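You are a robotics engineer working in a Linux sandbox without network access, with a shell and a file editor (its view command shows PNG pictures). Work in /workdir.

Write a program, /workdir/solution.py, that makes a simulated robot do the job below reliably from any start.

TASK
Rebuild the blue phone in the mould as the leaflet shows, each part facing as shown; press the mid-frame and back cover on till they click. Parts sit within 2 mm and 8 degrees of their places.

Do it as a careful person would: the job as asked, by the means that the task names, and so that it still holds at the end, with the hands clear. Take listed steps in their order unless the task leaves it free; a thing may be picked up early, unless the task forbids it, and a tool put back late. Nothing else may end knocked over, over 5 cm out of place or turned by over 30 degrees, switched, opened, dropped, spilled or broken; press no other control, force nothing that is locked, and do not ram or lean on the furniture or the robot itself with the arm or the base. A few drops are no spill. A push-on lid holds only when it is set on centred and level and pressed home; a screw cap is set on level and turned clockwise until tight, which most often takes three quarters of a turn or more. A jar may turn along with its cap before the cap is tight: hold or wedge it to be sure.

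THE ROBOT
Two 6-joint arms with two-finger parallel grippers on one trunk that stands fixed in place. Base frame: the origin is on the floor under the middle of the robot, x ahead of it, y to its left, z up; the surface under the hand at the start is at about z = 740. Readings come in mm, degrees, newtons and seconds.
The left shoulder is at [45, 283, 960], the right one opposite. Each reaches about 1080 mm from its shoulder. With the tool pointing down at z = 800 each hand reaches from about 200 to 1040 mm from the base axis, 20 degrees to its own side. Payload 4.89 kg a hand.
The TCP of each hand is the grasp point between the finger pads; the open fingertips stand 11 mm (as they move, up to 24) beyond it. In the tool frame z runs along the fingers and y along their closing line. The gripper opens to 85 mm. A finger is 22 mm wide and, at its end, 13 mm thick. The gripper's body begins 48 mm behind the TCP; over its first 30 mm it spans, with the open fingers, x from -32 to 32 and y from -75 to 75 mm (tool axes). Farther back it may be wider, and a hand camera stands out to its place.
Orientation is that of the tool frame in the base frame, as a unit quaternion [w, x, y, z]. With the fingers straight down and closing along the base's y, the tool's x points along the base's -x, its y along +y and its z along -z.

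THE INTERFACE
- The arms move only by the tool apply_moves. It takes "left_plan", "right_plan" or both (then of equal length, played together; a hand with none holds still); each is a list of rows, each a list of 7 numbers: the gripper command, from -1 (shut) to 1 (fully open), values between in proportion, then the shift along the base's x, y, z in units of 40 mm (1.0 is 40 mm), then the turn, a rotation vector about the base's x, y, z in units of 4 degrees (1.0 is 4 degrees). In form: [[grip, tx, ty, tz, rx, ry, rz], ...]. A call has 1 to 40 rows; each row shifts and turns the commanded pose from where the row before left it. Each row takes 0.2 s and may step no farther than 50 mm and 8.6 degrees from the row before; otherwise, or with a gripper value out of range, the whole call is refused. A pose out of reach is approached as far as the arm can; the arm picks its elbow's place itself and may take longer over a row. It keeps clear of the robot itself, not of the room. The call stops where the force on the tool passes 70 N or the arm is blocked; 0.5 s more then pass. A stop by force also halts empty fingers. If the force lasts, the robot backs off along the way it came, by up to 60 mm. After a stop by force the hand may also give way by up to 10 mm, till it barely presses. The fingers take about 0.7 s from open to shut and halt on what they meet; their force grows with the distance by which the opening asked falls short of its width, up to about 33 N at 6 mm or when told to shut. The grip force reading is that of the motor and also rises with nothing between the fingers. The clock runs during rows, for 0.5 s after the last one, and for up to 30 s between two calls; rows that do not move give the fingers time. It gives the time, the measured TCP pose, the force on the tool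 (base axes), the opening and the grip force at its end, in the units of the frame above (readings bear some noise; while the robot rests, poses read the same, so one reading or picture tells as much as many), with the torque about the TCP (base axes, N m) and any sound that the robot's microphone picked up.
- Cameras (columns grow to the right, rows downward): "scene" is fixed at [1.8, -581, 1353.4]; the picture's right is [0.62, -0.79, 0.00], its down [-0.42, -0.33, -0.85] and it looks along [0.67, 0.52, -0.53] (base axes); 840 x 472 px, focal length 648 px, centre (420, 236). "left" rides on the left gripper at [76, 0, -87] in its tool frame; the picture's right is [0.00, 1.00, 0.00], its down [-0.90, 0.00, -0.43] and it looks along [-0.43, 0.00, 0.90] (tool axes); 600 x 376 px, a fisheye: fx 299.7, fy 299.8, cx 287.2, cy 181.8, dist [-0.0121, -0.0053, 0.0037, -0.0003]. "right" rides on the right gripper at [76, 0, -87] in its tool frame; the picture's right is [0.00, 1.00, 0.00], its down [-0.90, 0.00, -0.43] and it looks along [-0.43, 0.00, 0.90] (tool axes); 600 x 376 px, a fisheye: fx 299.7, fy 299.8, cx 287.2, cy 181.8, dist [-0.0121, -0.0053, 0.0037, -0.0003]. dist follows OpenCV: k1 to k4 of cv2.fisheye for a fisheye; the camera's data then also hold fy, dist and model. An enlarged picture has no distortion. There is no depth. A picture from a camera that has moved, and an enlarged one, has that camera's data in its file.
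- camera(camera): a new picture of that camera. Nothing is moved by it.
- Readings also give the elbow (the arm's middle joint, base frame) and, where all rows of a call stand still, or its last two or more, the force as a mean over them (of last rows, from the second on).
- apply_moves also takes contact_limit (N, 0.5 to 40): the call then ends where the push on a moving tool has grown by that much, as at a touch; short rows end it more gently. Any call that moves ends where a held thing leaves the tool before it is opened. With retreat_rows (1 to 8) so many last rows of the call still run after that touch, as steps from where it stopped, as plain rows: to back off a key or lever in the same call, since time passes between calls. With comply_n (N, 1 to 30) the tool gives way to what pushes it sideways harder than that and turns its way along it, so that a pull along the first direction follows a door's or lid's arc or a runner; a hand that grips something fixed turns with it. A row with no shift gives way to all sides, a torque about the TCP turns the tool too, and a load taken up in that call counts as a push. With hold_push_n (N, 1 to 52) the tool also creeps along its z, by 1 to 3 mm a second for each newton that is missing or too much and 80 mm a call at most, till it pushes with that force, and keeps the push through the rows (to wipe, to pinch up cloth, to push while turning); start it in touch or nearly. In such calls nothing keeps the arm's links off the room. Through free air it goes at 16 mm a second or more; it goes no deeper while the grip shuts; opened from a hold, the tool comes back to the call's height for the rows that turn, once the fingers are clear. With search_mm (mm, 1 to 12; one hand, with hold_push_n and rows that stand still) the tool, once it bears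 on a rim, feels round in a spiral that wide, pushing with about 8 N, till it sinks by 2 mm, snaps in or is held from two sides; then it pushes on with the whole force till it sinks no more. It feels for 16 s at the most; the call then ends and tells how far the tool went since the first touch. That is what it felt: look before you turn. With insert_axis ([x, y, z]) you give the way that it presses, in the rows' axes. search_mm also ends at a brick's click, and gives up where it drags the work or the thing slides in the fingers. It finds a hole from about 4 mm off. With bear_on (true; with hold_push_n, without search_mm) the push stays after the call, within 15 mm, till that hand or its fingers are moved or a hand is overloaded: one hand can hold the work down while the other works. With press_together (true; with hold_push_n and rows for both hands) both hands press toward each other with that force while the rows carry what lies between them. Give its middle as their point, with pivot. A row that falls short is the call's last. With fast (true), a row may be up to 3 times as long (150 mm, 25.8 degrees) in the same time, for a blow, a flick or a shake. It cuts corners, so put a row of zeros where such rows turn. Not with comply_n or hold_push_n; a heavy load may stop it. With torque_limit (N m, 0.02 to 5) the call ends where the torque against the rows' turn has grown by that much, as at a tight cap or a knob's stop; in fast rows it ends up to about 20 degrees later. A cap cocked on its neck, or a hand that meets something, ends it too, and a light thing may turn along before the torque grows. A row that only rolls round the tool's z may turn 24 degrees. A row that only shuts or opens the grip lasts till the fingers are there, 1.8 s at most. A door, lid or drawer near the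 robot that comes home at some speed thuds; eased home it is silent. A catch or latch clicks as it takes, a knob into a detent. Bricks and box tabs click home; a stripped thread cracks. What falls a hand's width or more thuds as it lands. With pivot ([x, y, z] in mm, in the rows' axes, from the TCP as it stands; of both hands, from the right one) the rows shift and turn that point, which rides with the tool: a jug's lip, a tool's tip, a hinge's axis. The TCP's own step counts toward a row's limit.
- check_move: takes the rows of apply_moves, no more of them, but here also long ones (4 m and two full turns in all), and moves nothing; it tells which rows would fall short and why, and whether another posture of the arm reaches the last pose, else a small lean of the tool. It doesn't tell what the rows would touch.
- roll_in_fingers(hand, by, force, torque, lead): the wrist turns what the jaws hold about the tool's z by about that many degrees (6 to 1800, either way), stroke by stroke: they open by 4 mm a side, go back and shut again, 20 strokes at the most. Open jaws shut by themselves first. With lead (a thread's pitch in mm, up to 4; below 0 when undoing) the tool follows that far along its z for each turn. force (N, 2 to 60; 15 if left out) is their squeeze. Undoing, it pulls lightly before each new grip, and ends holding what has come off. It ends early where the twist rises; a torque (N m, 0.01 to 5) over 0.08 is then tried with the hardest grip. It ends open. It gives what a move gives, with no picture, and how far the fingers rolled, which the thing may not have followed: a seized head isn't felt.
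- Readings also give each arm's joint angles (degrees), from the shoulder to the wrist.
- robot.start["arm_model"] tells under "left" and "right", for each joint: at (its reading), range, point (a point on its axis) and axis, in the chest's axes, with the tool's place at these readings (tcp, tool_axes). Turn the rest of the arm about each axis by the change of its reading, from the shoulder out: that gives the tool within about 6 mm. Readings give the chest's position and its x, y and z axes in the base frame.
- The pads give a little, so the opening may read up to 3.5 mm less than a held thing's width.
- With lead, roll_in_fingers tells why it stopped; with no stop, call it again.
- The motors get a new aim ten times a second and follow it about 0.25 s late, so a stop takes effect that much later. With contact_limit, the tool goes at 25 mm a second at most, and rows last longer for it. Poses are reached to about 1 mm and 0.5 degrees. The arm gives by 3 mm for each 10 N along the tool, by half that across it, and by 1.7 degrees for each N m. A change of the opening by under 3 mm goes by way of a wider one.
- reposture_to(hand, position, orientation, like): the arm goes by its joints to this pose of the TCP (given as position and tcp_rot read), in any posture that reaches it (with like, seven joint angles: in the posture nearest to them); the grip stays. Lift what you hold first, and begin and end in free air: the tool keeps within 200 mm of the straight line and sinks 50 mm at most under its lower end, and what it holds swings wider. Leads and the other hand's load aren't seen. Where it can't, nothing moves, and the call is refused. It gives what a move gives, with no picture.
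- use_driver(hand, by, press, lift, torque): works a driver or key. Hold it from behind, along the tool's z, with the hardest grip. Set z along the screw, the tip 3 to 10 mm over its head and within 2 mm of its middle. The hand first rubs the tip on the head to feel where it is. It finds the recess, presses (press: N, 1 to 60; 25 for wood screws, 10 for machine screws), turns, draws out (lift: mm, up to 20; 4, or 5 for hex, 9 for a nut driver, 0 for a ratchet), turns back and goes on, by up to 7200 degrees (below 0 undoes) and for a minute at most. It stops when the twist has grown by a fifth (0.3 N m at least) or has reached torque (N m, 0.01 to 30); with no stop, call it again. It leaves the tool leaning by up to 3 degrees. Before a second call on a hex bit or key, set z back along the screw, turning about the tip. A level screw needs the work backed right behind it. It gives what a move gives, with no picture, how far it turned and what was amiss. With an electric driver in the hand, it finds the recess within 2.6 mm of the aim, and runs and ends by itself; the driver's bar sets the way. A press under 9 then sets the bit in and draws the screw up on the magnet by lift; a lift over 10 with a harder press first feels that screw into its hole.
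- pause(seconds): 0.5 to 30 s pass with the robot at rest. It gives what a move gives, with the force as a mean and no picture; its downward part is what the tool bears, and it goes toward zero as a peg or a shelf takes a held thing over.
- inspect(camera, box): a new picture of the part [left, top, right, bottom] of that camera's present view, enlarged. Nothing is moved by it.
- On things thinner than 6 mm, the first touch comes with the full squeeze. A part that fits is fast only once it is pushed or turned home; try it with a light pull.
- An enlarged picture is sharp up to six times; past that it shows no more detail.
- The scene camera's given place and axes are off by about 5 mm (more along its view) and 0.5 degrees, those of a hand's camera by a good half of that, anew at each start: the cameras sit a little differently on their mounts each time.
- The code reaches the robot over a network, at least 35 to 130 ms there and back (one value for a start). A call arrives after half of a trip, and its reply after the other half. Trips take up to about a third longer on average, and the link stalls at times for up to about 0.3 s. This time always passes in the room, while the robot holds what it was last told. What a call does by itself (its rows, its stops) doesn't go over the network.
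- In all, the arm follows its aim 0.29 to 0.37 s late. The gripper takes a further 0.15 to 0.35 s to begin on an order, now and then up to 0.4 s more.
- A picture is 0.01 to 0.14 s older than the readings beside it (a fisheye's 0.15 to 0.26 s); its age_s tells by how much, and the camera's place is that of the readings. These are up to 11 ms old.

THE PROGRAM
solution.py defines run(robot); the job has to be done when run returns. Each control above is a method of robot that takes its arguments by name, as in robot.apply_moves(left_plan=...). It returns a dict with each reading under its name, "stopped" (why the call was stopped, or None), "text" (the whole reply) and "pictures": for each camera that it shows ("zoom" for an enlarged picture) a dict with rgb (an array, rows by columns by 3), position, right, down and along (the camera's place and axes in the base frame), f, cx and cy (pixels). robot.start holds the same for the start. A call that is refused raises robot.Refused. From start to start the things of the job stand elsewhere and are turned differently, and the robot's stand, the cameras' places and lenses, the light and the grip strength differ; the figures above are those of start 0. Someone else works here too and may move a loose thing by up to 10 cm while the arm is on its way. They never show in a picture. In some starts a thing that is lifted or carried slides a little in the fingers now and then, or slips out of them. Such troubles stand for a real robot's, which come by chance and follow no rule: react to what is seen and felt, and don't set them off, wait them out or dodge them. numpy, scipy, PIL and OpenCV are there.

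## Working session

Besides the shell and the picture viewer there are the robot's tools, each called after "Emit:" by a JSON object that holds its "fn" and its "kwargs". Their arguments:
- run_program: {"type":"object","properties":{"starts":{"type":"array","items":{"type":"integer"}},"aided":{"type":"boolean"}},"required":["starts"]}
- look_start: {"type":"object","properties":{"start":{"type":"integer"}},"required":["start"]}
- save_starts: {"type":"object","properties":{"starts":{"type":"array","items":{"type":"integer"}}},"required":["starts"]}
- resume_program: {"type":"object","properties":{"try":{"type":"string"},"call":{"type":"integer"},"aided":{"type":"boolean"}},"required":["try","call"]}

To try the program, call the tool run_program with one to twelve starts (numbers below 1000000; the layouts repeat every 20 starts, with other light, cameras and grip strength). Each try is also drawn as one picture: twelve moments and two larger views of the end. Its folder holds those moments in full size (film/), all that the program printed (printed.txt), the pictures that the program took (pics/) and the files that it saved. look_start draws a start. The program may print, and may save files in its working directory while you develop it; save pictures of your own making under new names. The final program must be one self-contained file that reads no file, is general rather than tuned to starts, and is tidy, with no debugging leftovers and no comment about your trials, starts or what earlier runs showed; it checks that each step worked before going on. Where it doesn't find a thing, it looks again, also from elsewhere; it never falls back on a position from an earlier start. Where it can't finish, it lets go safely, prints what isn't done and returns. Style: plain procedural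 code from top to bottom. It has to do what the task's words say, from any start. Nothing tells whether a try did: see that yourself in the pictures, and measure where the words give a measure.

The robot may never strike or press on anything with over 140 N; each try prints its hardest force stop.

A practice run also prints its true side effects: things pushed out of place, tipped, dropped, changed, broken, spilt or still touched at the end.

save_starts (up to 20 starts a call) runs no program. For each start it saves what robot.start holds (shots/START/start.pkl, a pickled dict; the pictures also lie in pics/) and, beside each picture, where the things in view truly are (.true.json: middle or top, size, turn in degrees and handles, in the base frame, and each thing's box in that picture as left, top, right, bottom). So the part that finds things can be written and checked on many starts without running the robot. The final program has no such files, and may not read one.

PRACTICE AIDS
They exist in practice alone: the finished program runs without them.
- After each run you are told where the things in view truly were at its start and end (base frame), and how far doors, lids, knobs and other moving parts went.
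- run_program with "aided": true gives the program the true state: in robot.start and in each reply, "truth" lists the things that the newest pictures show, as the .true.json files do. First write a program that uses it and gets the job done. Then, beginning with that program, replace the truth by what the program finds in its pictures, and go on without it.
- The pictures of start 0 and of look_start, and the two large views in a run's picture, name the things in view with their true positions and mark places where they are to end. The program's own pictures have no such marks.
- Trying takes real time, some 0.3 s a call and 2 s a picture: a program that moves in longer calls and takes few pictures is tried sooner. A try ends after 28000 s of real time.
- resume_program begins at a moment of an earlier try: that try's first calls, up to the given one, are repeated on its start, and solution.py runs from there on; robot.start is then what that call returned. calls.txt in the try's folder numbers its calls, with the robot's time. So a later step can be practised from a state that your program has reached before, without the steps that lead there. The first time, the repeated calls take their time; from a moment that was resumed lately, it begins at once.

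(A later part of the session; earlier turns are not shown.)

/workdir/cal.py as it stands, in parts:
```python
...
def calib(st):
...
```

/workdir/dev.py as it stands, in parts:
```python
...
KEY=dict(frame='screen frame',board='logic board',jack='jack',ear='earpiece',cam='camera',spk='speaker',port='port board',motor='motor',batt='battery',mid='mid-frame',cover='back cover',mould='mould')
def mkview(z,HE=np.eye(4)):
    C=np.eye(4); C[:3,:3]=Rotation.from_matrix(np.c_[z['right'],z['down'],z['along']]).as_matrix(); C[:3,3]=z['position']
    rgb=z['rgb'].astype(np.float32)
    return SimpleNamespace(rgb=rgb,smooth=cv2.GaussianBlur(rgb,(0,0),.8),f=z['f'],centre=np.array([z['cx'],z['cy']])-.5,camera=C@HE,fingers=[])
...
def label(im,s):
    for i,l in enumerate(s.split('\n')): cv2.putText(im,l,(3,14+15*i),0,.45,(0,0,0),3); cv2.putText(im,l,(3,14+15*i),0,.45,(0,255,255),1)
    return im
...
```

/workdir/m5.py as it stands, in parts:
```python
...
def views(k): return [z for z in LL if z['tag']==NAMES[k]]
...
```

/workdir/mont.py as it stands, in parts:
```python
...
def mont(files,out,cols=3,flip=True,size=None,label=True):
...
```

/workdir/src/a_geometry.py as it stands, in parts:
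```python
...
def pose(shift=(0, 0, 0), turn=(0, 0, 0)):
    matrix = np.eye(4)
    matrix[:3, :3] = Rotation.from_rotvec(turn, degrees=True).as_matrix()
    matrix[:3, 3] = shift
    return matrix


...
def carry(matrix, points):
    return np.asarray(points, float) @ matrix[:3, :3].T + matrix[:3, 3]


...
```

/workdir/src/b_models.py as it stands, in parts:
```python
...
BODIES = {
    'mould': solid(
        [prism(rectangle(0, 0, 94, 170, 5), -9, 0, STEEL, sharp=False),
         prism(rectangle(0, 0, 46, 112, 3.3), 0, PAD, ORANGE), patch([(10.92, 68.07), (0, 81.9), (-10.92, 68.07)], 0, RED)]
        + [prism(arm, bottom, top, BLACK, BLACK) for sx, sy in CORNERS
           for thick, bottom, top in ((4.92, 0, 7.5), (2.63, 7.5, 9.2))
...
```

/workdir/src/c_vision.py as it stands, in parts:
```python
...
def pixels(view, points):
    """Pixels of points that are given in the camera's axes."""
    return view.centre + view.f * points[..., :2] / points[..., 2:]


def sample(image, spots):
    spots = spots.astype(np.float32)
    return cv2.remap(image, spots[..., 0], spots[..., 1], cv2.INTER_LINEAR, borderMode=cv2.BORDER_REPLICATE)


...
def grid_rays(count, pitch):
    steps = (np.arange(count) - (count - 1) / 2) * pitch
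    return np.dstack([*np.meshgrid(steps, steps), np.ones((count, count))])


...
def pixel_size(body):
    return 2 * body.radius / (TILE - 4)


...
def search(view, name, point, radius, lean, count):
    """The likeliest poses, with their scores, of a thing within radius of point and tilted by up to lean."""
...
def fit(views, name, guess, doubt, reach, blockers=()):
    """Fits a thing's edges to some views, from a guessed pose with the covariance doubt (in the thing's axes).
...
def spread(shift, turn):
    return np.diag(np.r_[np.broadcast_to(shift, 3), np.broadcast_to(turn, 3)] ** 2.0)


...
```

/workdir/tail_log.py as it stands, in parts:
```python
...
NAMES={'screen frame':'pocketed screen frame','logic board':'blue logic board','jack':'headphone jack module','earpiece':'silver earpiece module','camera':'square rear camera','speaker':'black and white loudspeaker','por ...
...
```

```bash
cd /workdir && cat collect.py t1.py mont.py; python - <<'E'
from cal import *
L,TR,HE,M=calib(3)
for z in L[:24]: print(z['tag'],z['hand'],round(z['f']),z['rgb'].shape,carry(inv(M),z['position']),np.round(z['along'],2))
E
```

```text
NAMES=dict(frame='pocketed screen frame',board='blue logic board',jack='headphone jack module',ear='silver earpiece module',cam='square rear camera',spk='black and white loudspeaker',port='green port board',motor='round vibration motor',batt='yellow-banded battery',mid='small mid-frame',cover='blue back cover')
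TR={}
def note(r):
    t=r.get('truth') or []
    if isinstance(t,dict): t=t.get('things',[])
    for x in t: TR[x['name']]=x
def both(pl,pr,R):
    plans={}
    n=1
    for h,p in (('left',pl),('right',pr)):
        p0,R0=S.cmd[h]; n=int(max(n,np.ceil(np.linalg.norm(p-p0)/48),np.ceil(np.linalg.norm(Rot.from_matrix(R@R0.T).as_rotvec(degrees=True))/8)))
    for h,p in (('left',pl),('right',pr)):
        p0,R0=S.cmd[h]; plans[h+'_plan']=[[1.,*map(float,(p-p0)/n/40),*map(float,Rot.from_matrix(R@R0.T).as_rotvec(degrees=True)/n/4)]]*n+[[1,0,0,0,0,0,0]]
        S.cmd[h]=p,R
    S.r=S.robot.apply_moves(**plans)
def tile(h,P,hx,hy,tag):
    uv=proj(campose(h),np.array(P)+[[a*hx,b*hy,0] for a in (-1,0,1) for b in (-1,0,1)])
    box=[*np.maximum(0,uv.min(0)).astype(int).tolist(),*np.minimum([600,376],uv.max(0)).astype(int).tolist()]
    r=S.robot.inspect(camera=h,box=box); note(r)
    z=dict(r['pictures']['zoom']); z.update(tag=tag,tcp=pose(h),hand=h,cmd=S.cmd[h],opening=S.r[h+'_opening'],box=box); LOG.append(z); return z
YAW={'left':0,'right':0}
def goto(h,p,yaw):
    p0,R0=S.cmd[h]; d=np.array(p)-p0; dy=yaw-YAW[h]; n=int(max(1,np.ceil(np.linalg.norm(d)/45),np.ceil(abs(dy)/8)))
    rows=[[1.,*map(float,d/n/40),0,0,float(dy/n/4)]]*n+[[1,0,0,0,0,0,0]]
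    for i in range(0,len(rows),40): S.r=S.robot.apply_moves(**{h+'_plan':rows[i:i+40]})
    S.cmd[h]=np.array(p,float),Rz(yaw)@DOWN; YAW[h]=yaw
    if S.r['stopped']: print('stopped',S.r['stopped'])
def neutral(h,P):
    s=1 if h=='left' else -1; d=np.array(P[:2])-[60,420*s]
    return np.degrees(np.arctan2(d[1],d[0])+s*np.arcsin(min(1,127/np.linalg.norm(d))))
def look(h,P,yaw,dist,ang,half,tag):
    R=Rz(yaw)@DOWN; a=np.radians(ang); cam=np.array(P)+R@[dist*np.sin(a),0,-dist*np.cos(a)]
    goto(h,cam-R@CAM_P,yaw); shot(h,P,max(50,min(180,300*half/dist)),tag)
def run(robot):
    init(robot); note(robot.start)
    R=Ry(16)@DOWN; best=(0,None)
    for x in (430,670):
        cl=np.array([x,270,1200.]); cr=np.array([x,-210,1200.])
        both(cl-R@CAM_P,cr-R@CAM_P,R)
        for h,c in (('left',cl),('right',cr)):
            for dy in (-120,120): tile(h,[x,c[1]+dy,745],128,128,'tile')
    xs=np.arange(300,800.); ys=np.arange(-200,260.); X,Y=np.meshgrid(xs,ys); P=np.c_[X.ravel(),Y.ravel(),np.full(X.size,756)]; m=np.zeros(X.shape,np.uint8)
    for z in LOG:
        uv=proj(z,P).reshape(*X.shape,2).astype(np.float32); im=cv2.remap(z['rgb'],uv[...,0],uv[...,1],cv2.INTER_LINEAR).astype(float)
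        m|=(im[...,0]>1.6*im[...,1])&(im[...,1]>1.3*im[...,2])&(im[...,0]>100)
    n,lab,st,ce=cv2.connectedComponentsWithStats(m); k=1+st[1:,4].argmax(); mould=np.array([300+ce[k][0],-200+ce[k][1],756]); print(mould,st[k])
    park={'left':np.array([450,600,1050.]),'right':np.array([450,-600,1050.])}
    both(park['left'],park['right'],DOWN)
    rng=np.random.default_rng(int(mould[0]*100))
    for h in ('left','right'):
        n0=neutral(h,mould)
        for dy in (-90,0,90): look(h,mould,n0+dy,240,13,95,'mould')
        for k,name in NAMES.items():
            t=TR.get(name)
            if t is None: print('no truth',k); continue
            c=np.array(t['centre'])
            if (c[1]>mould[1])!=(h=='left'): continue
            big=max(t['size'])/2; n0=neutral(h,c)
            look(h,c+np.r_[rng.normal(0,3,2),0],n0,175+big,11,big*1.15+22,k)
            g=min((t['yaw']+90*i for i in range(-6,7)),key=lambda a:abs(a-n0-90*rng.choice([-1,1])*0-60))
            look(h,c,g,170+big*.8,26-big/8,big*1.15+22,k)
        p=S.cmd[h][0].copy(); p[2]=950; goto(h,p,YAW[h]); goto(h,park[h],0)
    for z in LOG:
        z['rgb']=cv2.imencode('.png',z['rgb'])[1]; z.pop('truth',None)
    save('log',(LOG,TR,mould))
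from dev import *
ims=[]
for st in map(int,sys.argv[1:]):
    L,TR,m=load(st)
    for k in NAMES:
        V=[z for z in L if z['tag']==k]; t=TR[NAMES[k]]
        v=mkview(V[0]); t0=time.time(); r=recognise(v,KEY[k],np.array(t['centre']),18,45); dt=time.time()-t0
        if r is None: print(st,k,'none'); continue
        c=carry(r.pose,BODIES[KEY[k]].middle)
        s=f"{st} {k} s{r.support:.2f} c{r.colour:.2f}\nt{tilt_of(r.pose):.0f}/{t['tilt']} y{wrap(np.degrees(np.arctan2(r.pose[1,0],r.pose[0,0]))-t['yaw']):.0f}"
        print(s.replace('\n',' '),c-t['centre'],f'{dt:.1f}s')
        ims.append(label(overlay(v,[(KEY[k],r.pose)],size=180),s))
mont(ims,'v/a.png',11,flip=False)
import cv2,numpy as np,sys,glob
def mont(files,out,cols=3,flip=True,size=None,label=True):
    ims=[]
    for f in files:
        i=cv2.imread(f) if isinstance(f,str) else f
        if flip: i=np.ascontiguousarray(i[::-1,::-1])
        if size: i=cv2.resize(i,(size,int(size*i.shape[0]/i.shape[1])),interpolation=cv2.INTER_AREA)
        if label and isinstance(f,str): cv2.putText(i,f.split('/')[-1][:-4],(5,18),0,0.55,(0,255,255),2)
        ims.append(i)
    H=max(i.shape[0] for i in ims); W=max(i.shape[1] for i in ims)
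    ims=[np.pad(i,((0,H-i.shape[0]),(0,W-i.shape[1]),(0,0))) for i in ims]
    while len(ims)%cols: ims.append(np.zeros_like(ims[0]))
    cv2.imwrite(out,np.vstack([np.hstack(ims[j:j+cols]) for j in range(0,len(ims),cols)]))
tile left 926 (600, 600, 3) [-268.5  -110.12  450.7 ] [ 0.16  0.   -0.99]
tile left 932 (600, 600, 3) [-268.5  -110.12  450.6 ] [ 0.16  0.   -0.99]
tile right 931 (600, 600, 3) [ 207.8  -110.49  451.7 ] [ 0.17 -0.   -0.99]
tile right 934 (600, 600, 3) [ 207.8  -110.59  451.7 ] [ 0.17 -0.   -0.99]
tile left 934 (600, 600, 3) [-268.61  131.98  451.2 ] [ 0.16  0.   -0.99]
tile left 936 (600, 600, 3) [-268.61  132.08  451.1 ] [ 0.16  0.   -0.99]
tile right 933 (600, 600, 3) [210.99 129.11 448.5 ] [ 0.17 -0.   -0.99]
tile right 933 (600, 600, 3) [210.99 128.91 448.6 ] [ 0.17 -0.   -0.99]
mould left 612 (600, 600, 3) [-49.01  26.09 238.4 ] [-0.21 -0.38 -0.9 ]
mould left 612 (600, 600, 3) [-28.6  -48.71 240.8 ] [ 0.37 -0.21 -0.9 ]
mould left 615 (600, 600, 3) [ 46.9 -28.2 239.5] [ 0.22  0.37 -0.9 ]
frame left 636 (600, 600, 3) [-274.8   -93.42  228.9 ] [ 0.43 -0.02 -0.9 ]
frame left 602 (600, 600, 3) [-218.8   -89.62  206.4 ] [ 0.23  0.36 -0.9 ]
board left 1048 (600, 600, 3) [ -49.99 -160.91  189.3 ] [ 0.36 -0.23 -0.9 ]
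board left 1056 (600, 600, 3) [ -16.39 -204.11  168.3 ] [ 0.42  0.1  -0.9 ]
batt left 1044 (600, 600, 3) [-242.41  100.78  192.2 ] [ 0.43 -0.04 -0.9 ]
batt left 1056 (600, 600, 3) [-184.31   87.68  171.9 ] [ 0.29  0.33 -0.9 ]
cover left 621 (600, 600, 3) [-122.1   -11.51  236.4 ] [ 0.41 -0.14 -0.9 ]
cover left 588 (600, 600, 3) [-79.   -40.11 211.3 ] [ 0.41  0.14 -0.9 ]
mould right 612 (600, 600, 3) [-50.2  -28.51 239.4 ] [ 0.21 -0.37 -0.9 ]
mould right 615 (600, 600, 3) [ 22.7 -47.6 240.3] [ 0.37  0.21 -0.9 ]
mould right 612 (600, 600, 3) [ 42.89  25.4  240.5 ] [-0.21  0.38 -0.9 ]
jack right 1630 (600, 600, 3) [ 200.01 -178.59  169.2 ] [ 0.41  0.13 -0.9 ]
jack right 1746 (600, 600, 3) [ 258.9  -131.39  149.1 ] [-0.09  0.42 -0.9 ]
```

View /workdir/v/median.png

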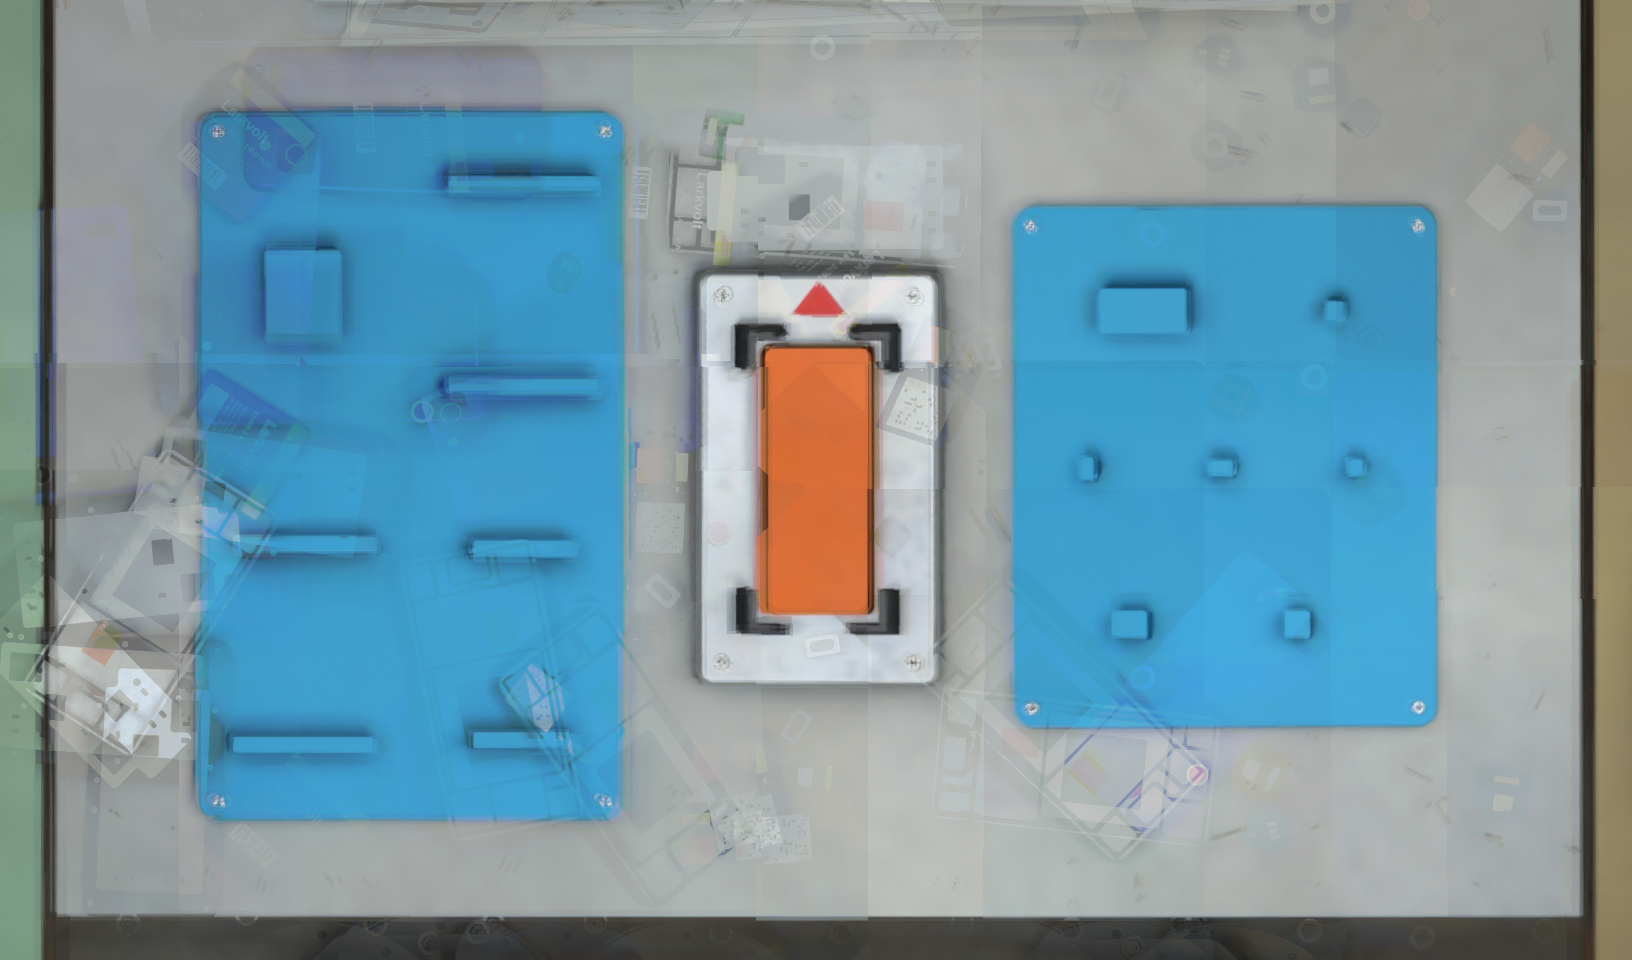

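```bash
cd /workdir && cat > t2.py <<'E'
from cal import *
def sightings(views,name,lean):
    guesses=[(score,guess,view) for view in views for score,guess in search(view,name,view.point,view.radius,lean,3)]
    guesses.sort(key=lambda g:-g[0]); out=[]
    for score,guess,view in guesses[:6]:
        r=fit([view],name,guess,spread(5,12),1.3*pixel_size(BODIES[name])); r.score=score; out.append(r)
    return out
for st in map(int,sys.argv[1:]):
    L,TR,HE,M=calib(st); views=[]
    for z in L:
        if z['tag']=='tile':
            v=mkview(z,HE[z['hand']]); c=v.camera; v.point=c[:3,3]+c[:3,2]*(745-c[2,3])/c[2,2]; v.radius=125; views.append(v)
    for k in NAMES:
        t=TR[NAMES[k]]; t0=time.time(); R=sightings(views,KEY[k],60); b=BODIES[KEY[k]]
        print(st,k,t['tilt'],f'{time.time()-t0:.1f}s',' | '.join(('*' if norm(carry(r.pose,b.middle)[:2]-t['centre'][:2])<6 else '')+f'{r.score:.2f} s{r.support:.2f} c{r.colour:.2f}' for r in R[:4]))
E
(OMP_NUM_THREADS=1 python t2.py 1 2 3 > o1.txt &  OMP_NUM_THREADS=1 python t2.py 8 13 19 > o2.txt; wait); cat o1.txt o2.txt
```

```text
1 frame 0 7.1s *0.85 s0.96 c0.85 | 0.47 s0.18 c-0.01 | 0.47 s0.13 c0.29 | 0.46 s0.17 c0.26
1 board 0 5.0s 0.43 s0.40 c0.27 | 0.42 s0.36 c0.29 | 0.41 s0.33 c0.19 | *0.41 s0.25 c0.29
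1 jack 16 7.2s *0.80 s0.74 c0.65 | 0.52 s0.33 c0.48 | 0.48 s0.29 c0.37 | 0.48 s0.16 c0.46
1 ear 0 6.8s 0.62 s0.77 c0.60 | 0.61 s0.32 c0.70 | 0.60 s0.51 c0.52 | 0.54 s0.48 c0.66
1 cam 0 7.1s 0.51 s0.33 c0.46 | 0.48 s0.37 c0.32 | 0.42 s0.35 c0.61 | 0.42 s0.39 c0.30
1 spk 0 6.0s 0.56 s0.42 c0.59 | 0.52 s0.58 c0.38 | 0.52 s0.33 c0.49 | 0.50 s0.46 c0.64
1 port 0 5.2s 0.30 s0.60 c-0.12 | 0.26 s0.51 c-0.04 | 0.14 s0.40 c-0.28 | 0.14 s0.46 c-0.19
1 motor 0 9.5s 0.34 s0.68 c0.30 | 0.31 s0.58 c0.30 | 0.31 s0.56 c0.29 | 0.29 s0.59 c0.29
1 batt 14 4.2s 0.61 s0.53 c0.38 | 0.60 s0.57 c0.42 | 0.44 s0.59 c0.30 | 0.44 s0.58 c0.43
1 mid 2 5.1s 0.71 s0.16 c0.37 | 0.57 s0.16 c0.42 | 0.50 s0.08 c0.23 | 0.48 s0.36 c0.27
1 cover 7 5.1s *0.45 s0.97 c0.74 | 0.24 s0.09 c-0.08 | 0.21 s0.21 c0.35 | 0.17 s0.26 c-0.21
2 frame 9 5.2s 0.46 s0.11 c0.29 | 0.45 s0.15 c0.25 | 0.45 s0.12 c0.29 | 0.45 s0.17 c0.25
2 board 25 4.4s 0.46 s0.32 c0.29 | 0.42 s0.32 c0.26 | 0.42 s0.25 c0.16 | 0.41 s0.24 c0.20
2 jack 0 7.1s *0.77 s0.85 c0.58 | 0.42 s0.15 c0.24 | 0.41 s0.21 c0.53 | 0.40 s0.63 c0.21
2 ear 0 7.2s 0.63 s0.65 c0.57 | 0.49 s0.66 c0.23 | 0.47 s0.48 c0.54 | 0.45 s0.53 c0.48
2 cam 0 7.7s 0.49 s0.39 c0.26 | 0.45 s0.51 c0.42 | 0.38 s0.36 c0.29 | 0.37 s0.51 c0.25
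2 spk 0 6.6s *0.94 s0.85 c0.81 | 0.56 s0.52 c0.33 | 0.54 s0.23 c0.58 | 0.51 s0.31 c0.58
2 port 0 6.0s 0.08 s0.48 c0.19 | 0.08 s0.41 c0.23 | 0.08 s0.48 c0.18 | 0.08 s0.47 c-0.32
2 motor 0 10.4s *0.78 s0.97 c0.41 | *0.30 s0.96 c0.40 | *0.24 s0.96 c0.41 | 0.00 s0.39 c-0.22
2 batt 0 4.6s 0.38 s0.19 c0.50 | 0.35 s0.17 c0.16 | 0.35 s0.09 c0.01 | 0.35 s0.18 c0.35
2 mid 3 5.8s *0.85 s0.81 c0.89 | 0.57 s0.31 c0.67 | 0.53 s0.08 c0.61 | 0.50 s0.15 c0.51
2 cover 7 5.8s *0.63 s0.92 c0.69 | 0.36 s0.18 c0.27 | 0.32 s0.79 c0.59 | 0.19 s0.29 c0.11
3 frame 6 5.9s *0.71 s0.97 c0.88 | 0.55 s0.63 c0.62 | 0.47 s0.07 c0.21 | 0.47 s0.24 c0.32
3 board 0 4.7s 0.45 s0.43 c0.13 | 0.43 s0.22 c0.11 | 0.43 s0.26 c0.25 | 0.43 s0.36 c0.27
3 jack 0 7.3s *0.74 s0.79 c0.60 | 0.56 s0.41 c0.50 | 0.46 s0.33 c0.52 | 0.44 s0.24 c0.44
3 ear 0 7.3s *1.04 s0.96 c0.90 | *0.57 s0.72 c0.65 | *0.48 s0.75 c0.79 | 0.46 s0.68 c0.21
3 cam 0 7.3s 0.40 s0.40 c0.26 | 0.37 s0.32 c0.35 | 0.36 s0.31 c0.37 | 0.36 s0.38 c0.41
3 spk 0 6.8s 0.62 s0.59 c0.56 | 0.55 s0.34 c0.34 | 0.51 s0.46 c0.40 | 0.51 s0.31 c0.56
3 port 0 6.0s *0.82 s0.98 c0.54 | *0.74 s0.98 c0.55 | *0.45 s0.46 c0.36 | 0.40 s0.54 c0.40
3 motor 0 10.7s *0.79 s0.99 c0.50 | 0.36 s0.59 c0.36 | *0.35 s0.93 c0.51 | *0.34 s0.92 c0.53
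3 batt 0 5.3s *0.83 s0.92 c0.86 | 0.44 s0.30 c0.49 | 0.42 s0.62 c0.40 | 0.41 s0.68 c0.36
3 mid 0 5.8s 0.60 s0.31 c0.64 | 0.58 s0.34 c0.56 | 0.49 s0.28 c0.60 | 0.49 s0.33 c0.61
3 cover 8 5.6s 0.11 s0.12 c0.05 | 0.11 s0.45 c-0.13 | 0.09 s0.37 c-0.09 | 0.09 s0.13 c-0.36
8 frame 5 6.7s 0.46 s0.21 c0.25 | 0.46 s0.28 c0.26 | 0.45 s0.17 c0.50 | 0.45 s0.17 c0.40
8 board 0 5.3s 0.49 s0.36 c0.16 | 0.45 s0.35 c0.27 | 0.43 s0.20 c0.36 | 0.43 s0.28 c0.18
8 jack 0 7.1s *0.77 s0.83 c0.65 | 0.52 s0.47 c0.44 | 0.51 s0.29 c0.37 | 0.50 s0.32 c0.43
8 ear 0 6.8s 0.66 s0.60 c0.51 | 0.62 s0.36 c0.78 | 0.61 s0.78 c0.59 | 0.59 s0.47 c0.66
8 cam 0 7.0s *0.76 s0.82 c0.53 | 0.64 s0.56 c0.61 | 0.53 s0.45 c0.29 | 0.50 s0.43 c0.57
8 spk 0 6.5s *0.91 s0.85 c0.84 | 0.58 s0.42 c0.63 | 0.55 s0.28 c0.60 | 0.54 s0.35 c0.54
8 port 26 5.4s *0.86 s0.85 c0.70 | 0.38 s0.38 c0.42 | 0.28 s0.42 c0.26 | 0.27 s0.62 c-0.12
8 motor 0 9.9s *0.97 s0.98 c0.64 | 0.32 s0.52 c0.23 | *0.31 s0.97 c0.61 | 0.31 s0.52 c0.24
8 batt 4 4.7s 0.62 s0.54 c0.37 | 0.47 s0.64 c0.46 | 0.45 s0.40 c0.47 | 0.43 s0.49 c0.39
8 mid 2 4.9s *0.86 s0.93 c0.94 | 0.58 s0.32 c0.58 | 0.57 s0.14 c0.24 | 0.56 s0.08 c0.21
8 cover 0 5.0s *0.68 s0.44 c0.56 | 0.27 s0.20 c-0.06 | 0.21 s0.21 c-0.26 | 0.16 s0.17 c0.01
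13 frame 4 5.2s 0.47 s0.12 c0.18 | 0.47 s0.14 c0.31 | 0.45 s0.11 c-0.06 | 0.45 s0.10 c-0.04
13 board 15 4.3s 0.44 s0.26 c0.30 | 0.41 s0.13 c0.35 | 0.39 s0.19 c0.36 | 0.39 s0.18 c0.38
13 jack 0 7.5s *0.77 s0.71 c0.63 | 0.46 s0.47 c0.47 | 0.46 s0.43 c0.29 | 0.46 s0.35 c0.62
13 ear 0 8.3s 0.67 s0.61 c0.48 | 0.53 s0.54 c0.48 | 0.49 s0.63 c0.64 | 0.48 s0.61 c0.41
13 cam 0 8.4s 0.53 s0.47 c0.54 | 0.51 s0.46 c0.31 | 0.45 s0.47 c0.09 | 0.42 s0.29 c0.55
13 spk 0 6.7s *0.99 s0.87 c0.82 | 0.56 s0.53 c0.45 | 0.54 s0.32 c0.64 | 0.54 s0.50 c0.52
13 port 0 6.0s 0.11 s0.16 c-0.21 | 0.11 s0.34 c-0.25 | 0.10 s0.15 c-0.30 | 0.10 s0.15 c-0.28
13 motor 90 11.4s 0.37 s0.43 c0.31 | 0.34 s0.45 c0.34 | 0.34 s0.39 c0.30 | 0.33 s0.41 c0.23
13 batt 12 4.8s 0.46 s0.40 c0.23 | 0.38 s0.41 c0.24 | 0.35 s0.32 c0.13 | 0.34 s0.20 c0.36
13 mid 5 5.6s *0.77 s0.68 c0.93 | 0.65 s0.31 c0.76 | 0.57 s0.34 c0.66 | 0.55 s0.25 c0.69
13 cover 10 5.9s 0.32 s0.25 c0.31 | 0.21 s0.40 c-0.31 | 0.16 s0.51 c-0.04 | 0.14 s0.55 c-0.36
19 frame 0 5.6s 0.47 s0.12 c0.30 | 0.46 s0.14 c0.13 | 0.46 s0.13 c0.37 | 0.45 s0.16 c0.43
19 board 0 4.5s 0.45 s0.34 c0.12 | 0.44 s0.24 c0.40 | 0.43 s0.30 c0.33 | 0.41 s0.21 c0.07
19 jack 58 7.2s 0.52 s0.44 c0.45 | 0.49 s0.48 c0.52 | 0.48 s0.16 c0.37 | 0.47 s0.40 c0.66
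19 ear 0 6.9s 0.48 s0.42 c0.53 | 0.47 s0.59 c0.49 | 0.46 s0.60 c0.43 | 0.46 s0.40 c0.53
19 cam 0 7.1s 0.55 s0.45 c0.33 | 0.46 s0.35 c0.54 | 0.44 s0.30 c0.49 | 0.42 s0.43 c0.55
19 spk 0 6.8s 0.56 s0.52 c0.27 | 0.55 s0.43 c0.59 | 0.54 s0.50 c0.65 | 0.50 s0.48 c0.29
19 port 0 6.2s 0.27 s0.51 c-0.18 | 0.12 s0.38 c-0.27 | 0.12 s0.40 c-0.22 | 0.08 s0.19 c-0.13
19 motor 0 10.9s *0.92 s0.99 c0.73 | *0.45 s0.91 c0.74 | *0.42 s0.97 c0.74 | 0.35 s0.42 c0.27
19 batt 17 4.8s *0.86 s0.80 c0.88 | 0.60 s0.48 c0.37 | 0.47 s0.30 c0.54 | 0.39 s0.27 c0.16
19 mid 4 6.4s *0.79 s0.94 c0.94 | *0.56 s0.71 c0.95 | 0.54 s0.19 c0.54 | 0.49 s0.28 c0.61
19 cover 2 6.4s *0.35 s0.81 c0.22 | 0.21 s0.29 c-0.36 | 0.20 s0.13 c0.02 | 0.18 s0.59 c-0.21
```

```bash
cd /workdir && sed -i 's|v.point=c\[:3,3\]+c\[:3,2\]\*(745-c\[2,3\])/c\[2,2\]|d=c[:3,:3]@np.r_[(299.5-v.centre)/v.f,1]; v.point=c[:3,3]+d*(745-c[2,3])/d[2]|' t2.py && (OMP_NUM_THREADS=1 python t2.py 1 2 3 > o1.txt &  OMP_NUM_THREADS=1 python t2.py 8 13 19 > o2.txt; wait); cat o1.txt o2.txt
```

```text
1 frame 0 5.7s *0.86 s0.96 c0.85 | 0.53 s0.11 c0.04 | 0.50 s0.16 c-0.03 | 0.49 s0.11 c-0.12
1 board 0 6.4s *0.75 s0.54 c0.61 | 0.53 s0.29 c0.38 | 0.51 s0.40 c0.39 | 0.51 s0.28 c0.33
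1 jack 16 12.3s *0.83 s0.74 c0.65 | 0.66 s0.62 c0.37 | 0.65 s0.80 c0.37 | 0.64 s0.48 c0.46
1 ear 0 12.5s *0.91 s0.94 c0.90 | *0.91 s0.81 c0.84 | *0.90 s0.92 c0.82 | *0.86 s0.89 c0.86
1 cam 0 12.2s 0.60 s0.63 c0.37 | 0.59 s0.51 c0.47 | 0.55 s0.63 c0.26 | 0.53 s0.66 c0.33
1 spk 0 10.7s *0.95 s0.87 c0.74 | 0.72 s0.65 c0.11 | 0.63 s0.78 c0.44 | 0.62 s0.54 c0.40
1 port 0 9.1s *0.64 s0.66 c0.30 | 0.37 s0.22 c-0.38 | 0.36 s0.28 c-0.36 | 0.36 s0.24 c-0.37
1 motor 0 20.7s *0.84 s0.87 c0.63 | *0.33 s0.74 c0.63 | 0.32 s0.45 c0.13 | 0.32 s0.34 c0.30
1 batt 14 6.0s *0.82 s0.88 c0.87 | 0.58 s0.37 c0.21 | 0.48 s0.61 c0.61 | 0.47 s0.75 c0.49
1 mid 2 5.3s *0.93 s0.90 c0.94 | 0.58 s0.20 c0.67 | 0.54 s0.28 c0.59 | 0.53 s0.07 c0.33
1 cover 7 5.1s 0.50 s0.32 c0.69 | *0.33 s0.87 c0.74 | 0.33 s0.21 c0.05 | 0.33 s0.38 c-0.03
2 frame 9 4.8s *0.75 s0.62 c0.64 | 0.52 s0.20 c0.36 | 0.52 s0.14 c0.16 | 0.51 s0.19 c0.07
2 board 25 5.4s *0.82 s0.86 c0.77 | 0.63 s0.53 c-0.17 | 0.62 s0.21 c0.39 | 0.58 s0.53 c0.02
2 jack 0 12.2s *0.80 s0.77 c0.60 | 0.67 s0.48 c0.49 | 0.64 s0.60 c0.05 | 0.63 s0.43 c0.54
2 ear 0 12.6s *0.95 s0.98 c0.91 | 0.71 s0.52 c0.61 | 0.67 s0.50 c0.67 | 0.66 s0.65 c0.60
2 cam 0 12.2s 0.55 s0.52 c0.21 | 0.55 s0.41 c0.27 | 0.52 s0.46 c0.44 | 0.51 s0.44 c0.71
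2 spk 0 10.5s *0.93 s0.92 c0.81 | 0.72 s0.00 c0.27 | 0.72 s0.43 c0.01 | 0.71 s0.54 c0.60
2 port 0 9.4s *0.77 s0.67 c0.47 | 0.34 s0.20 c-0.12 | 0.33 s0.32 c0.03 | 0.33 s0.25 c0.09
2 motor 0 17.4s *0.77 s0.97 c0.41 | *0.33 s0.97 c0.40 | 0.33 s0.59 c0.33 | 0.32 s0.67 c0.32
2 batt 0 5.4s *0.75 s0.80 c0.79 | 0.49 s0.31 c0.42 | 0.45 s0.15 c0.45 | 0.44 s0.69 c0.65
2 mid 3 4.8s *0.79 s0.81 c0.89 | 0.65 s0.30 c0.40 | 0.56 s0.25 c0.66 | 0.55 s0.17 c0.47
2 cover 7 4.4s *0.67 s0.54 c0.64 | 0.27 s0.80 c0.53 | 0.24 s0.23 c-0.14 | 0.23 s0.25 c0.04
3 frame 6 4.5s *0.63 s0.92 c0.85 | 0.59 s0.15 c0.25 | 0.57 s0.21 c0.13 | 0.50 s0.09 c0.16
3 board 0 5.3s *0.79 s0.53 c0.62 | *0.78 s0.42 c0.66 | 0.59 s0.20 c0.42 | 0.58 s0.26 c0.40
3 jack 0 11.2s *0.70 s0.77 c0.54 | 0.61 s0.41 c0.59 | 0.59 s0.65 c0.13 | 0.59 s0.38 c0.44
3 ear 0 10.9s *1.03 s0.96 c0.91 | 0.71 s0.64 c0.56 | 0.69 s0.71 c0.55 | *0.63 s0.81 c0.78
3 cam 0 11.2s *0.74 s0.81 c0.64 | 0.61 s0.50 c0.52 | 0.52 s0.29 c0.23 | 0.49 s0.40 c0.64
3 spk 0 9.0s *1.00 s0.90 c0.90 | *0.92 s0.57 c0.52 | 0.72 s0.51 c0.25 | 0.70 s0.57 c0.63
3 port 0 8.0s *0.61 s0.55 c0.46 | 0.49 s0.20 c0.26 | 0.47 s0.18 c0.09 | 0.39 s0.44 c-0.11
3 motor 0 19.5s *0.79 s0.99 c0.50 | *0.37 s0.89 c0.52 | *0.37 s0.91 c0.52 | 0.31 s0.86 c0.13
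3 batt 0 5.6s *0.79 s0.82 c0.86 | 0.54 s0.31 c0.39 | 0.48 s0.26 c0.15 | 0.48 s0.66 c0.32
3 mid 0 4.5s *0.82 s0.61 c0.74 | 0.78 s0.49 c0.50 | 0.73 s0.18 c0.52 | 0.72 s0.33 c0.72
3 cover 8 4.9s *0.60 s0.56 c0.44 | 0.23 s0.28 c0.27 | 0.23 s0.29 c-0.53 | 0.20 s0.51 c0.24
8 frame 5 5.8s *0.79 s0.94 c0.86 | 0.58 s0.13 c-0.05 | 0.50 s0.19 c0.15 | 0.49 s0.11 c0.16
8 board 0 5.9s *0.82 s0.73 c0.79 | 0.57 s0.49 c-0.05 | 0.57 s0.44 c0.42 | 0.57 s0.26 c0.53
8 jack 0 13.0s *0.77 s0.84 c0.67 | 0.59 s0.40 c0.61 | 0.59 s0.39 c0.52 | 0.59 s0.62 c0.53
8 ear 0 12.5s *0.91 s0.94 c0.90 | *0.71 s0.91 c0.84 | 0.65 s0.76 c0.49 | 0.65 s0.60 c0.52
8 cam 0 13.0s *0.79 s0.83 c0.54 | 0.64 s0.57 c0.60 | 0.52 s0.31 c0.45 | 0.52 s0.46 c0.30
8 spk 0 11.0s *0.87 s0.80 c0.81 | 0.74 s0.84 c0.06 | 0.70 s0.42 c0.64 | 0.70 s0.56 c0.63
8 port 26 9.5s *0.83 s0.85 c0.71 | 0.41 s0.36 c0.20 | 0.36 s0.43 c0.54 | 0.33 s0.41 c-0.10
8 motor 0 21.5s *0.96 s0.98 c0.64 | *0.37 s0.98 c0.60 | 0.36 s0.42 c0.30 | 0.35 s0.38 c0.26
8 batt 4 5.5s *0.84 s0.61 c0.79 | 0.60 s0.45 c0.38 | 0.55 s0.25 c0.02 | 0.48 s0.39 c0.55
8 mid 2 5.2s *0.89 s0.93 c0.94 | 0.68 s0.34 c0.42 | 0.67 s0.18 c0.35 | 0.55 s0.35 c-0.30
8 cover 0 5.2s *0.66 s0.94 c0.80 | *0.43 s0.63 c0.35 | 0.28 s0.14 c0.12 | 0.27 s0.24 c0.11
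13 frame 4 4.5s *0.79 s0.96 c0.89 | 0.58 s0.13 c0.16 | 0.55 s0.17 c0.11 | 0.55 s0.09 c0.17
13 board 15 5.5s *0.83 s0.68 c0.79 | 0.55 s0.37 c0.15 | 0.52 s0.44 c-0.15 | 0.52 s0.21 c0.19
13 jack 0 13.9s *0.80 s0.77 c0.64 | 0.67 s0.48 c0.62 | 0.65 s0.52 c0.44 | 0.63 s0.10 c0.21
13 ear 0 14.0s *0.94 s0.89 c0.88 | *0.87 s0.94 c0.88 | 0.66 s0.61 c0.55 | 0.65 s0.70 c0.55
13 cam 0 13.2s *0.82 s0.83 c0.64 | 0.60 s0.50 c0.60 | 0.55 s0.47 c0.31 | 0.49 s0.51 c0.23
13 spk 0 11.1s *0.91 s0.92 c0.83 | 0.73 s0.54 c0.63 | *0.64 s0.44 c0.42 | 0.63 s0.39 c0.53
13 port 0 9.5s *0.74 s0.85 c0.59 | 0.54 s0.19 c0.47 | 0.51 s0.16 c0.37 | 0.40 s0.43 c0.16
13 motor 90 19.6s 0.34 s0.44 c0.32 | 0.34 s0.32 c0.34 | 0.33 s0.48 c0.33 | 0.32 s0.30 c0.34
13 batt 12 5.4s *0.92 s0.91 c0.86 | 0.63 s0.44 c0.38 | 0.52 s0.48 c0.33 | 0.48 s0.57 c0.33
13 mid 5 4.4s *0.80 s0.98 c0.93 | 0.73 s0.26 c0.58 | 0.62 s0.39 c0.59 | 0.57 s0.12 c0.13
13 cover 10 4.4s *0.48 s0.94 c0.52 | 0.31 s0.17 c0.09 | 0.29 s0.17 c-0.01 | 0.28 s0.30 c-0.37
19 frame 0 4.5s *0.62 s0.60 c0.63 | 0.58 s0.08 c-0.05 | 0.57 s0.11 c0.16 | 0.53 s0.13 c0.25
19 board 0 5.4s *0.78 s0.31 c0.40 | *0.75 s0.40 c0.53 | 0.57 s0.59 c0.16 | 0.55 s0.39 c0.33
19 jack 58 11.3s *0.68 s0.66 c0.48 | 0.64 s0.50 c0.54 | 0.60 s0.66 c0.07 | 0.59 s0.33 c0.58
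19 ear 0 11.3s *0.83 s0.95 c0.89 | 0.81 s0.73 c0.81 | 0.69 s0.82 c0.63 | 0.66 s0.50 c0.39
19 cam 0 11.8s 0.53 s0.27 c0.31 | 0.51 s0.34 c0.60 | 0.50 s0.38 c0.62 | 0.49 s0.42 c0.65
19 spk 0 10.0s *0.98 s0.91 c0.80 | 0.74 s0.53 c0.18 | 0.70 s0.42 c0.62 | 0.68 s0.43 c0.68
19 port 0 9.0s *0.73 s0.64 c0.59 | *0.71 s0.50 c0.35 | 0.39 s0.58 c0.38 | *0.38 s0.42 c-0.27
19 motor 0 20.7s *0.91 s0.99 c0.73 | *0.49 s0.90 c0.75 | *0.47 s0.88 c0.73 | 0.38 s0.40 c0.20
19 batt 17 5.7s *0.91 s0.82 c0.88 | 0.60 s0.47 c0.46 | 0.47 s0.29 c0.55 | 0.47 s0.09 c0.02
19 mid 4 4.7s 0.76 s0.38 c0.68 | 0.69 s0.14 c0.47 | 0.60 s0.18 c0.21 | 0.56 s0.19 c0.07
19 cover 2 4.5s *0.36 s0.86 c0.21 | 0.28 s0.40 c-0.33 | 0.25 s0.30 c-0.41 | 0.23 s0.18 c-0.29
```

```bash
cd /workdir && cat > t3.py <<'E'
from cal import *
ims=[]
def tiles(st):
    L,TR,HE,M=calib(st); views=[]
    for z in L:
        if z['tag']=='tile':
            v=mkview(z,HE[z['hand']]); c=v.camera; d=c[:3,:3]@np.r_[(299.5-v.centre)/v.f,1]; v.point=c[:3,3]+d*(745-c[2,3])/d[2]; v.radius=125; views.append(v)
    return views,TR
if __name__=='__main__':
  for k,sts in (('cam',(1,2,3,8,13,19)),('motor',(13,)),('jack',(19,))):
    for st in sts:
        views,TR=tiles(st); t=TR[NAMES[k]]; c=np.array(t['centre']); v=min(views,key=lambda v:abs(v.point-c)[:2].max())
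        s=search(v,KEY[k],c,6,60 if k=='cam' else 110,1); r=fit([v],KEY[k],s[0][1],spread(5,12),.8); print(st,k,abs(v.point-c)[:2],s[0][0],r.support,r.colour)
        u=pixels(v,carry(inv(v.camera),c)); ims.append(label(cv2.resize(cv2.getRectSubPix(v.rgb[...,::-1].astype(np.uint8).copy(),(70,70),tuple(map(float,u))),(280,280),interpolation=cv2.INTER_CUBIC),f'{st} {k}'))
  mont(ims,'v/a.png',4,flip=False)
E
python t3.py
```

```text
1 cam [ 3.78 64.32] 0.4073418 0.5129784990905596 0.4638212382638162
2 cam [85.12 94.48] 0.3576452 0.4192176591807615 0.41193747303754175
3 cam [73.04 46.65] 0.7627099 0.8145542438727424 0.6396085010790729
8 cam [114.19  38.99] 0.77235144 0.8320527673263763 0.5427416300803891
13 cam [53.39  2.43] 0.83899766 0.8315828719469051 0.6375485792441408
19 cam [100.82  87.91] 0.38669592 0.5398582546209463 0.18489158569792077
13 motor [86.03 24.92] 0.34366933 0.194508778471409 -0.02756686186386148
19 jack [35.81 32.93] 0.7191551 0.6546712070769174 0.47249454897633314
```

View /workdir/v/a.png

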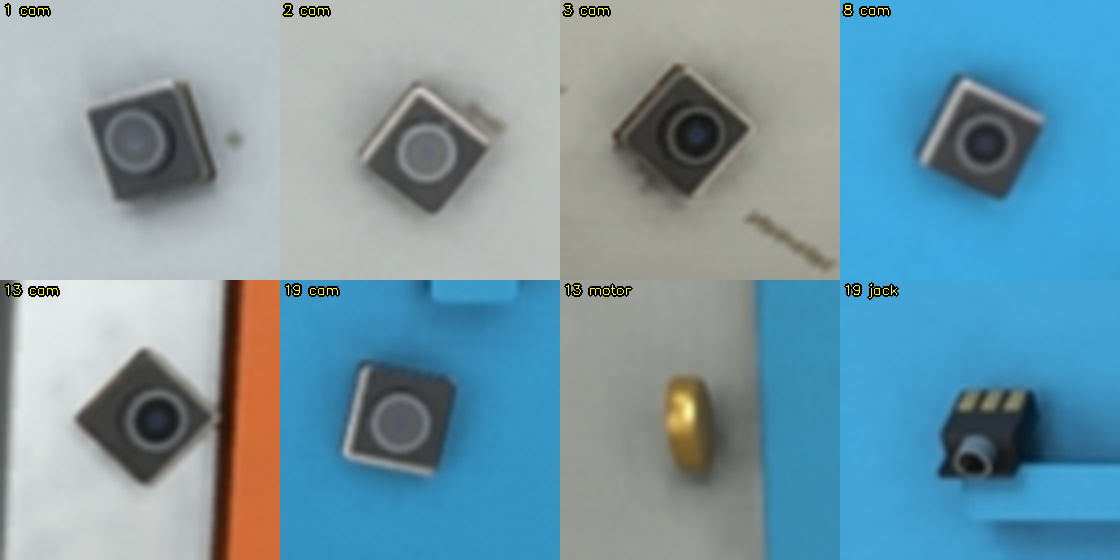

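```bash
cd /workdir && cat > t4.py <<'E'
from cal import *
ims=[]
for k in sys.argv[1:]:
  for j in (0,1):
    for st in (1,2,3,8,13,19):
        L,TR,HE,M=calib(st); z=[z for z in L if z['tag']==k][j]; v=mkview(z,HE[z['hand']]); t=TR[NAMES[k]]; c=np.array(t['centre'],float)
        P=pose(c,(0,0,t['yaw'])); g=grid_rays(260,.1); g[...,2]=0; g[...,1]*=-1
        im=sample(v.rgb,pixels(v,carry(inv(v.camera)@P,g)))[...,::-1].astype(np.uint8).copy(); e=carry(inv(P),v.camera[:3,3])
        ims.append(label(im,f'{st} {k} eye {e[0]:.0f},{e[1]:.0f}'))
mont(ims,'v/a.png',6,flip=False)
E
python t4.py cam spk ear
```

```text
(no output)
```

View /workdir/v/a.png

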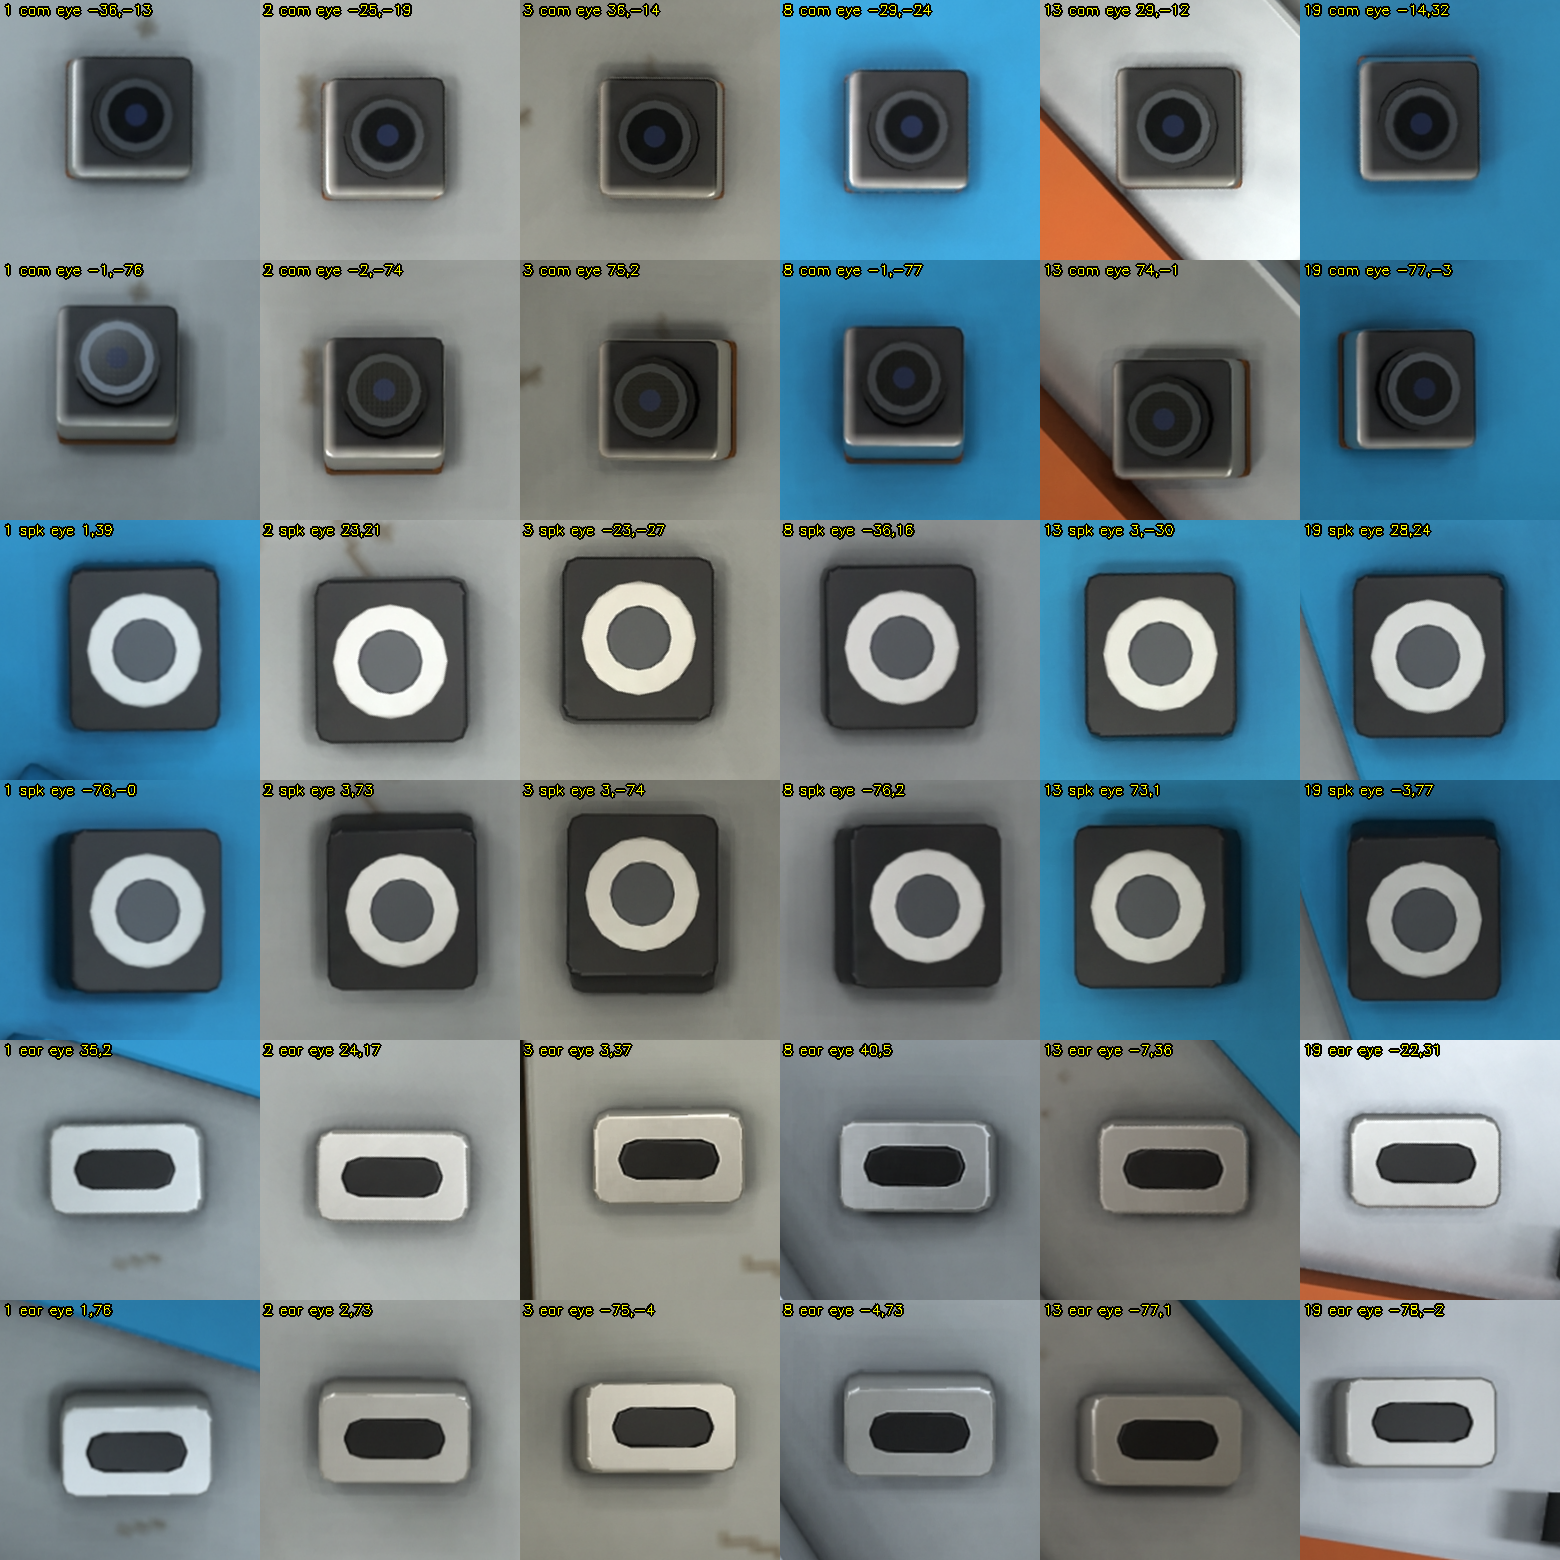

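```bash
cd /workdir && python t4.py motor jack
```

```text
(no output)
```

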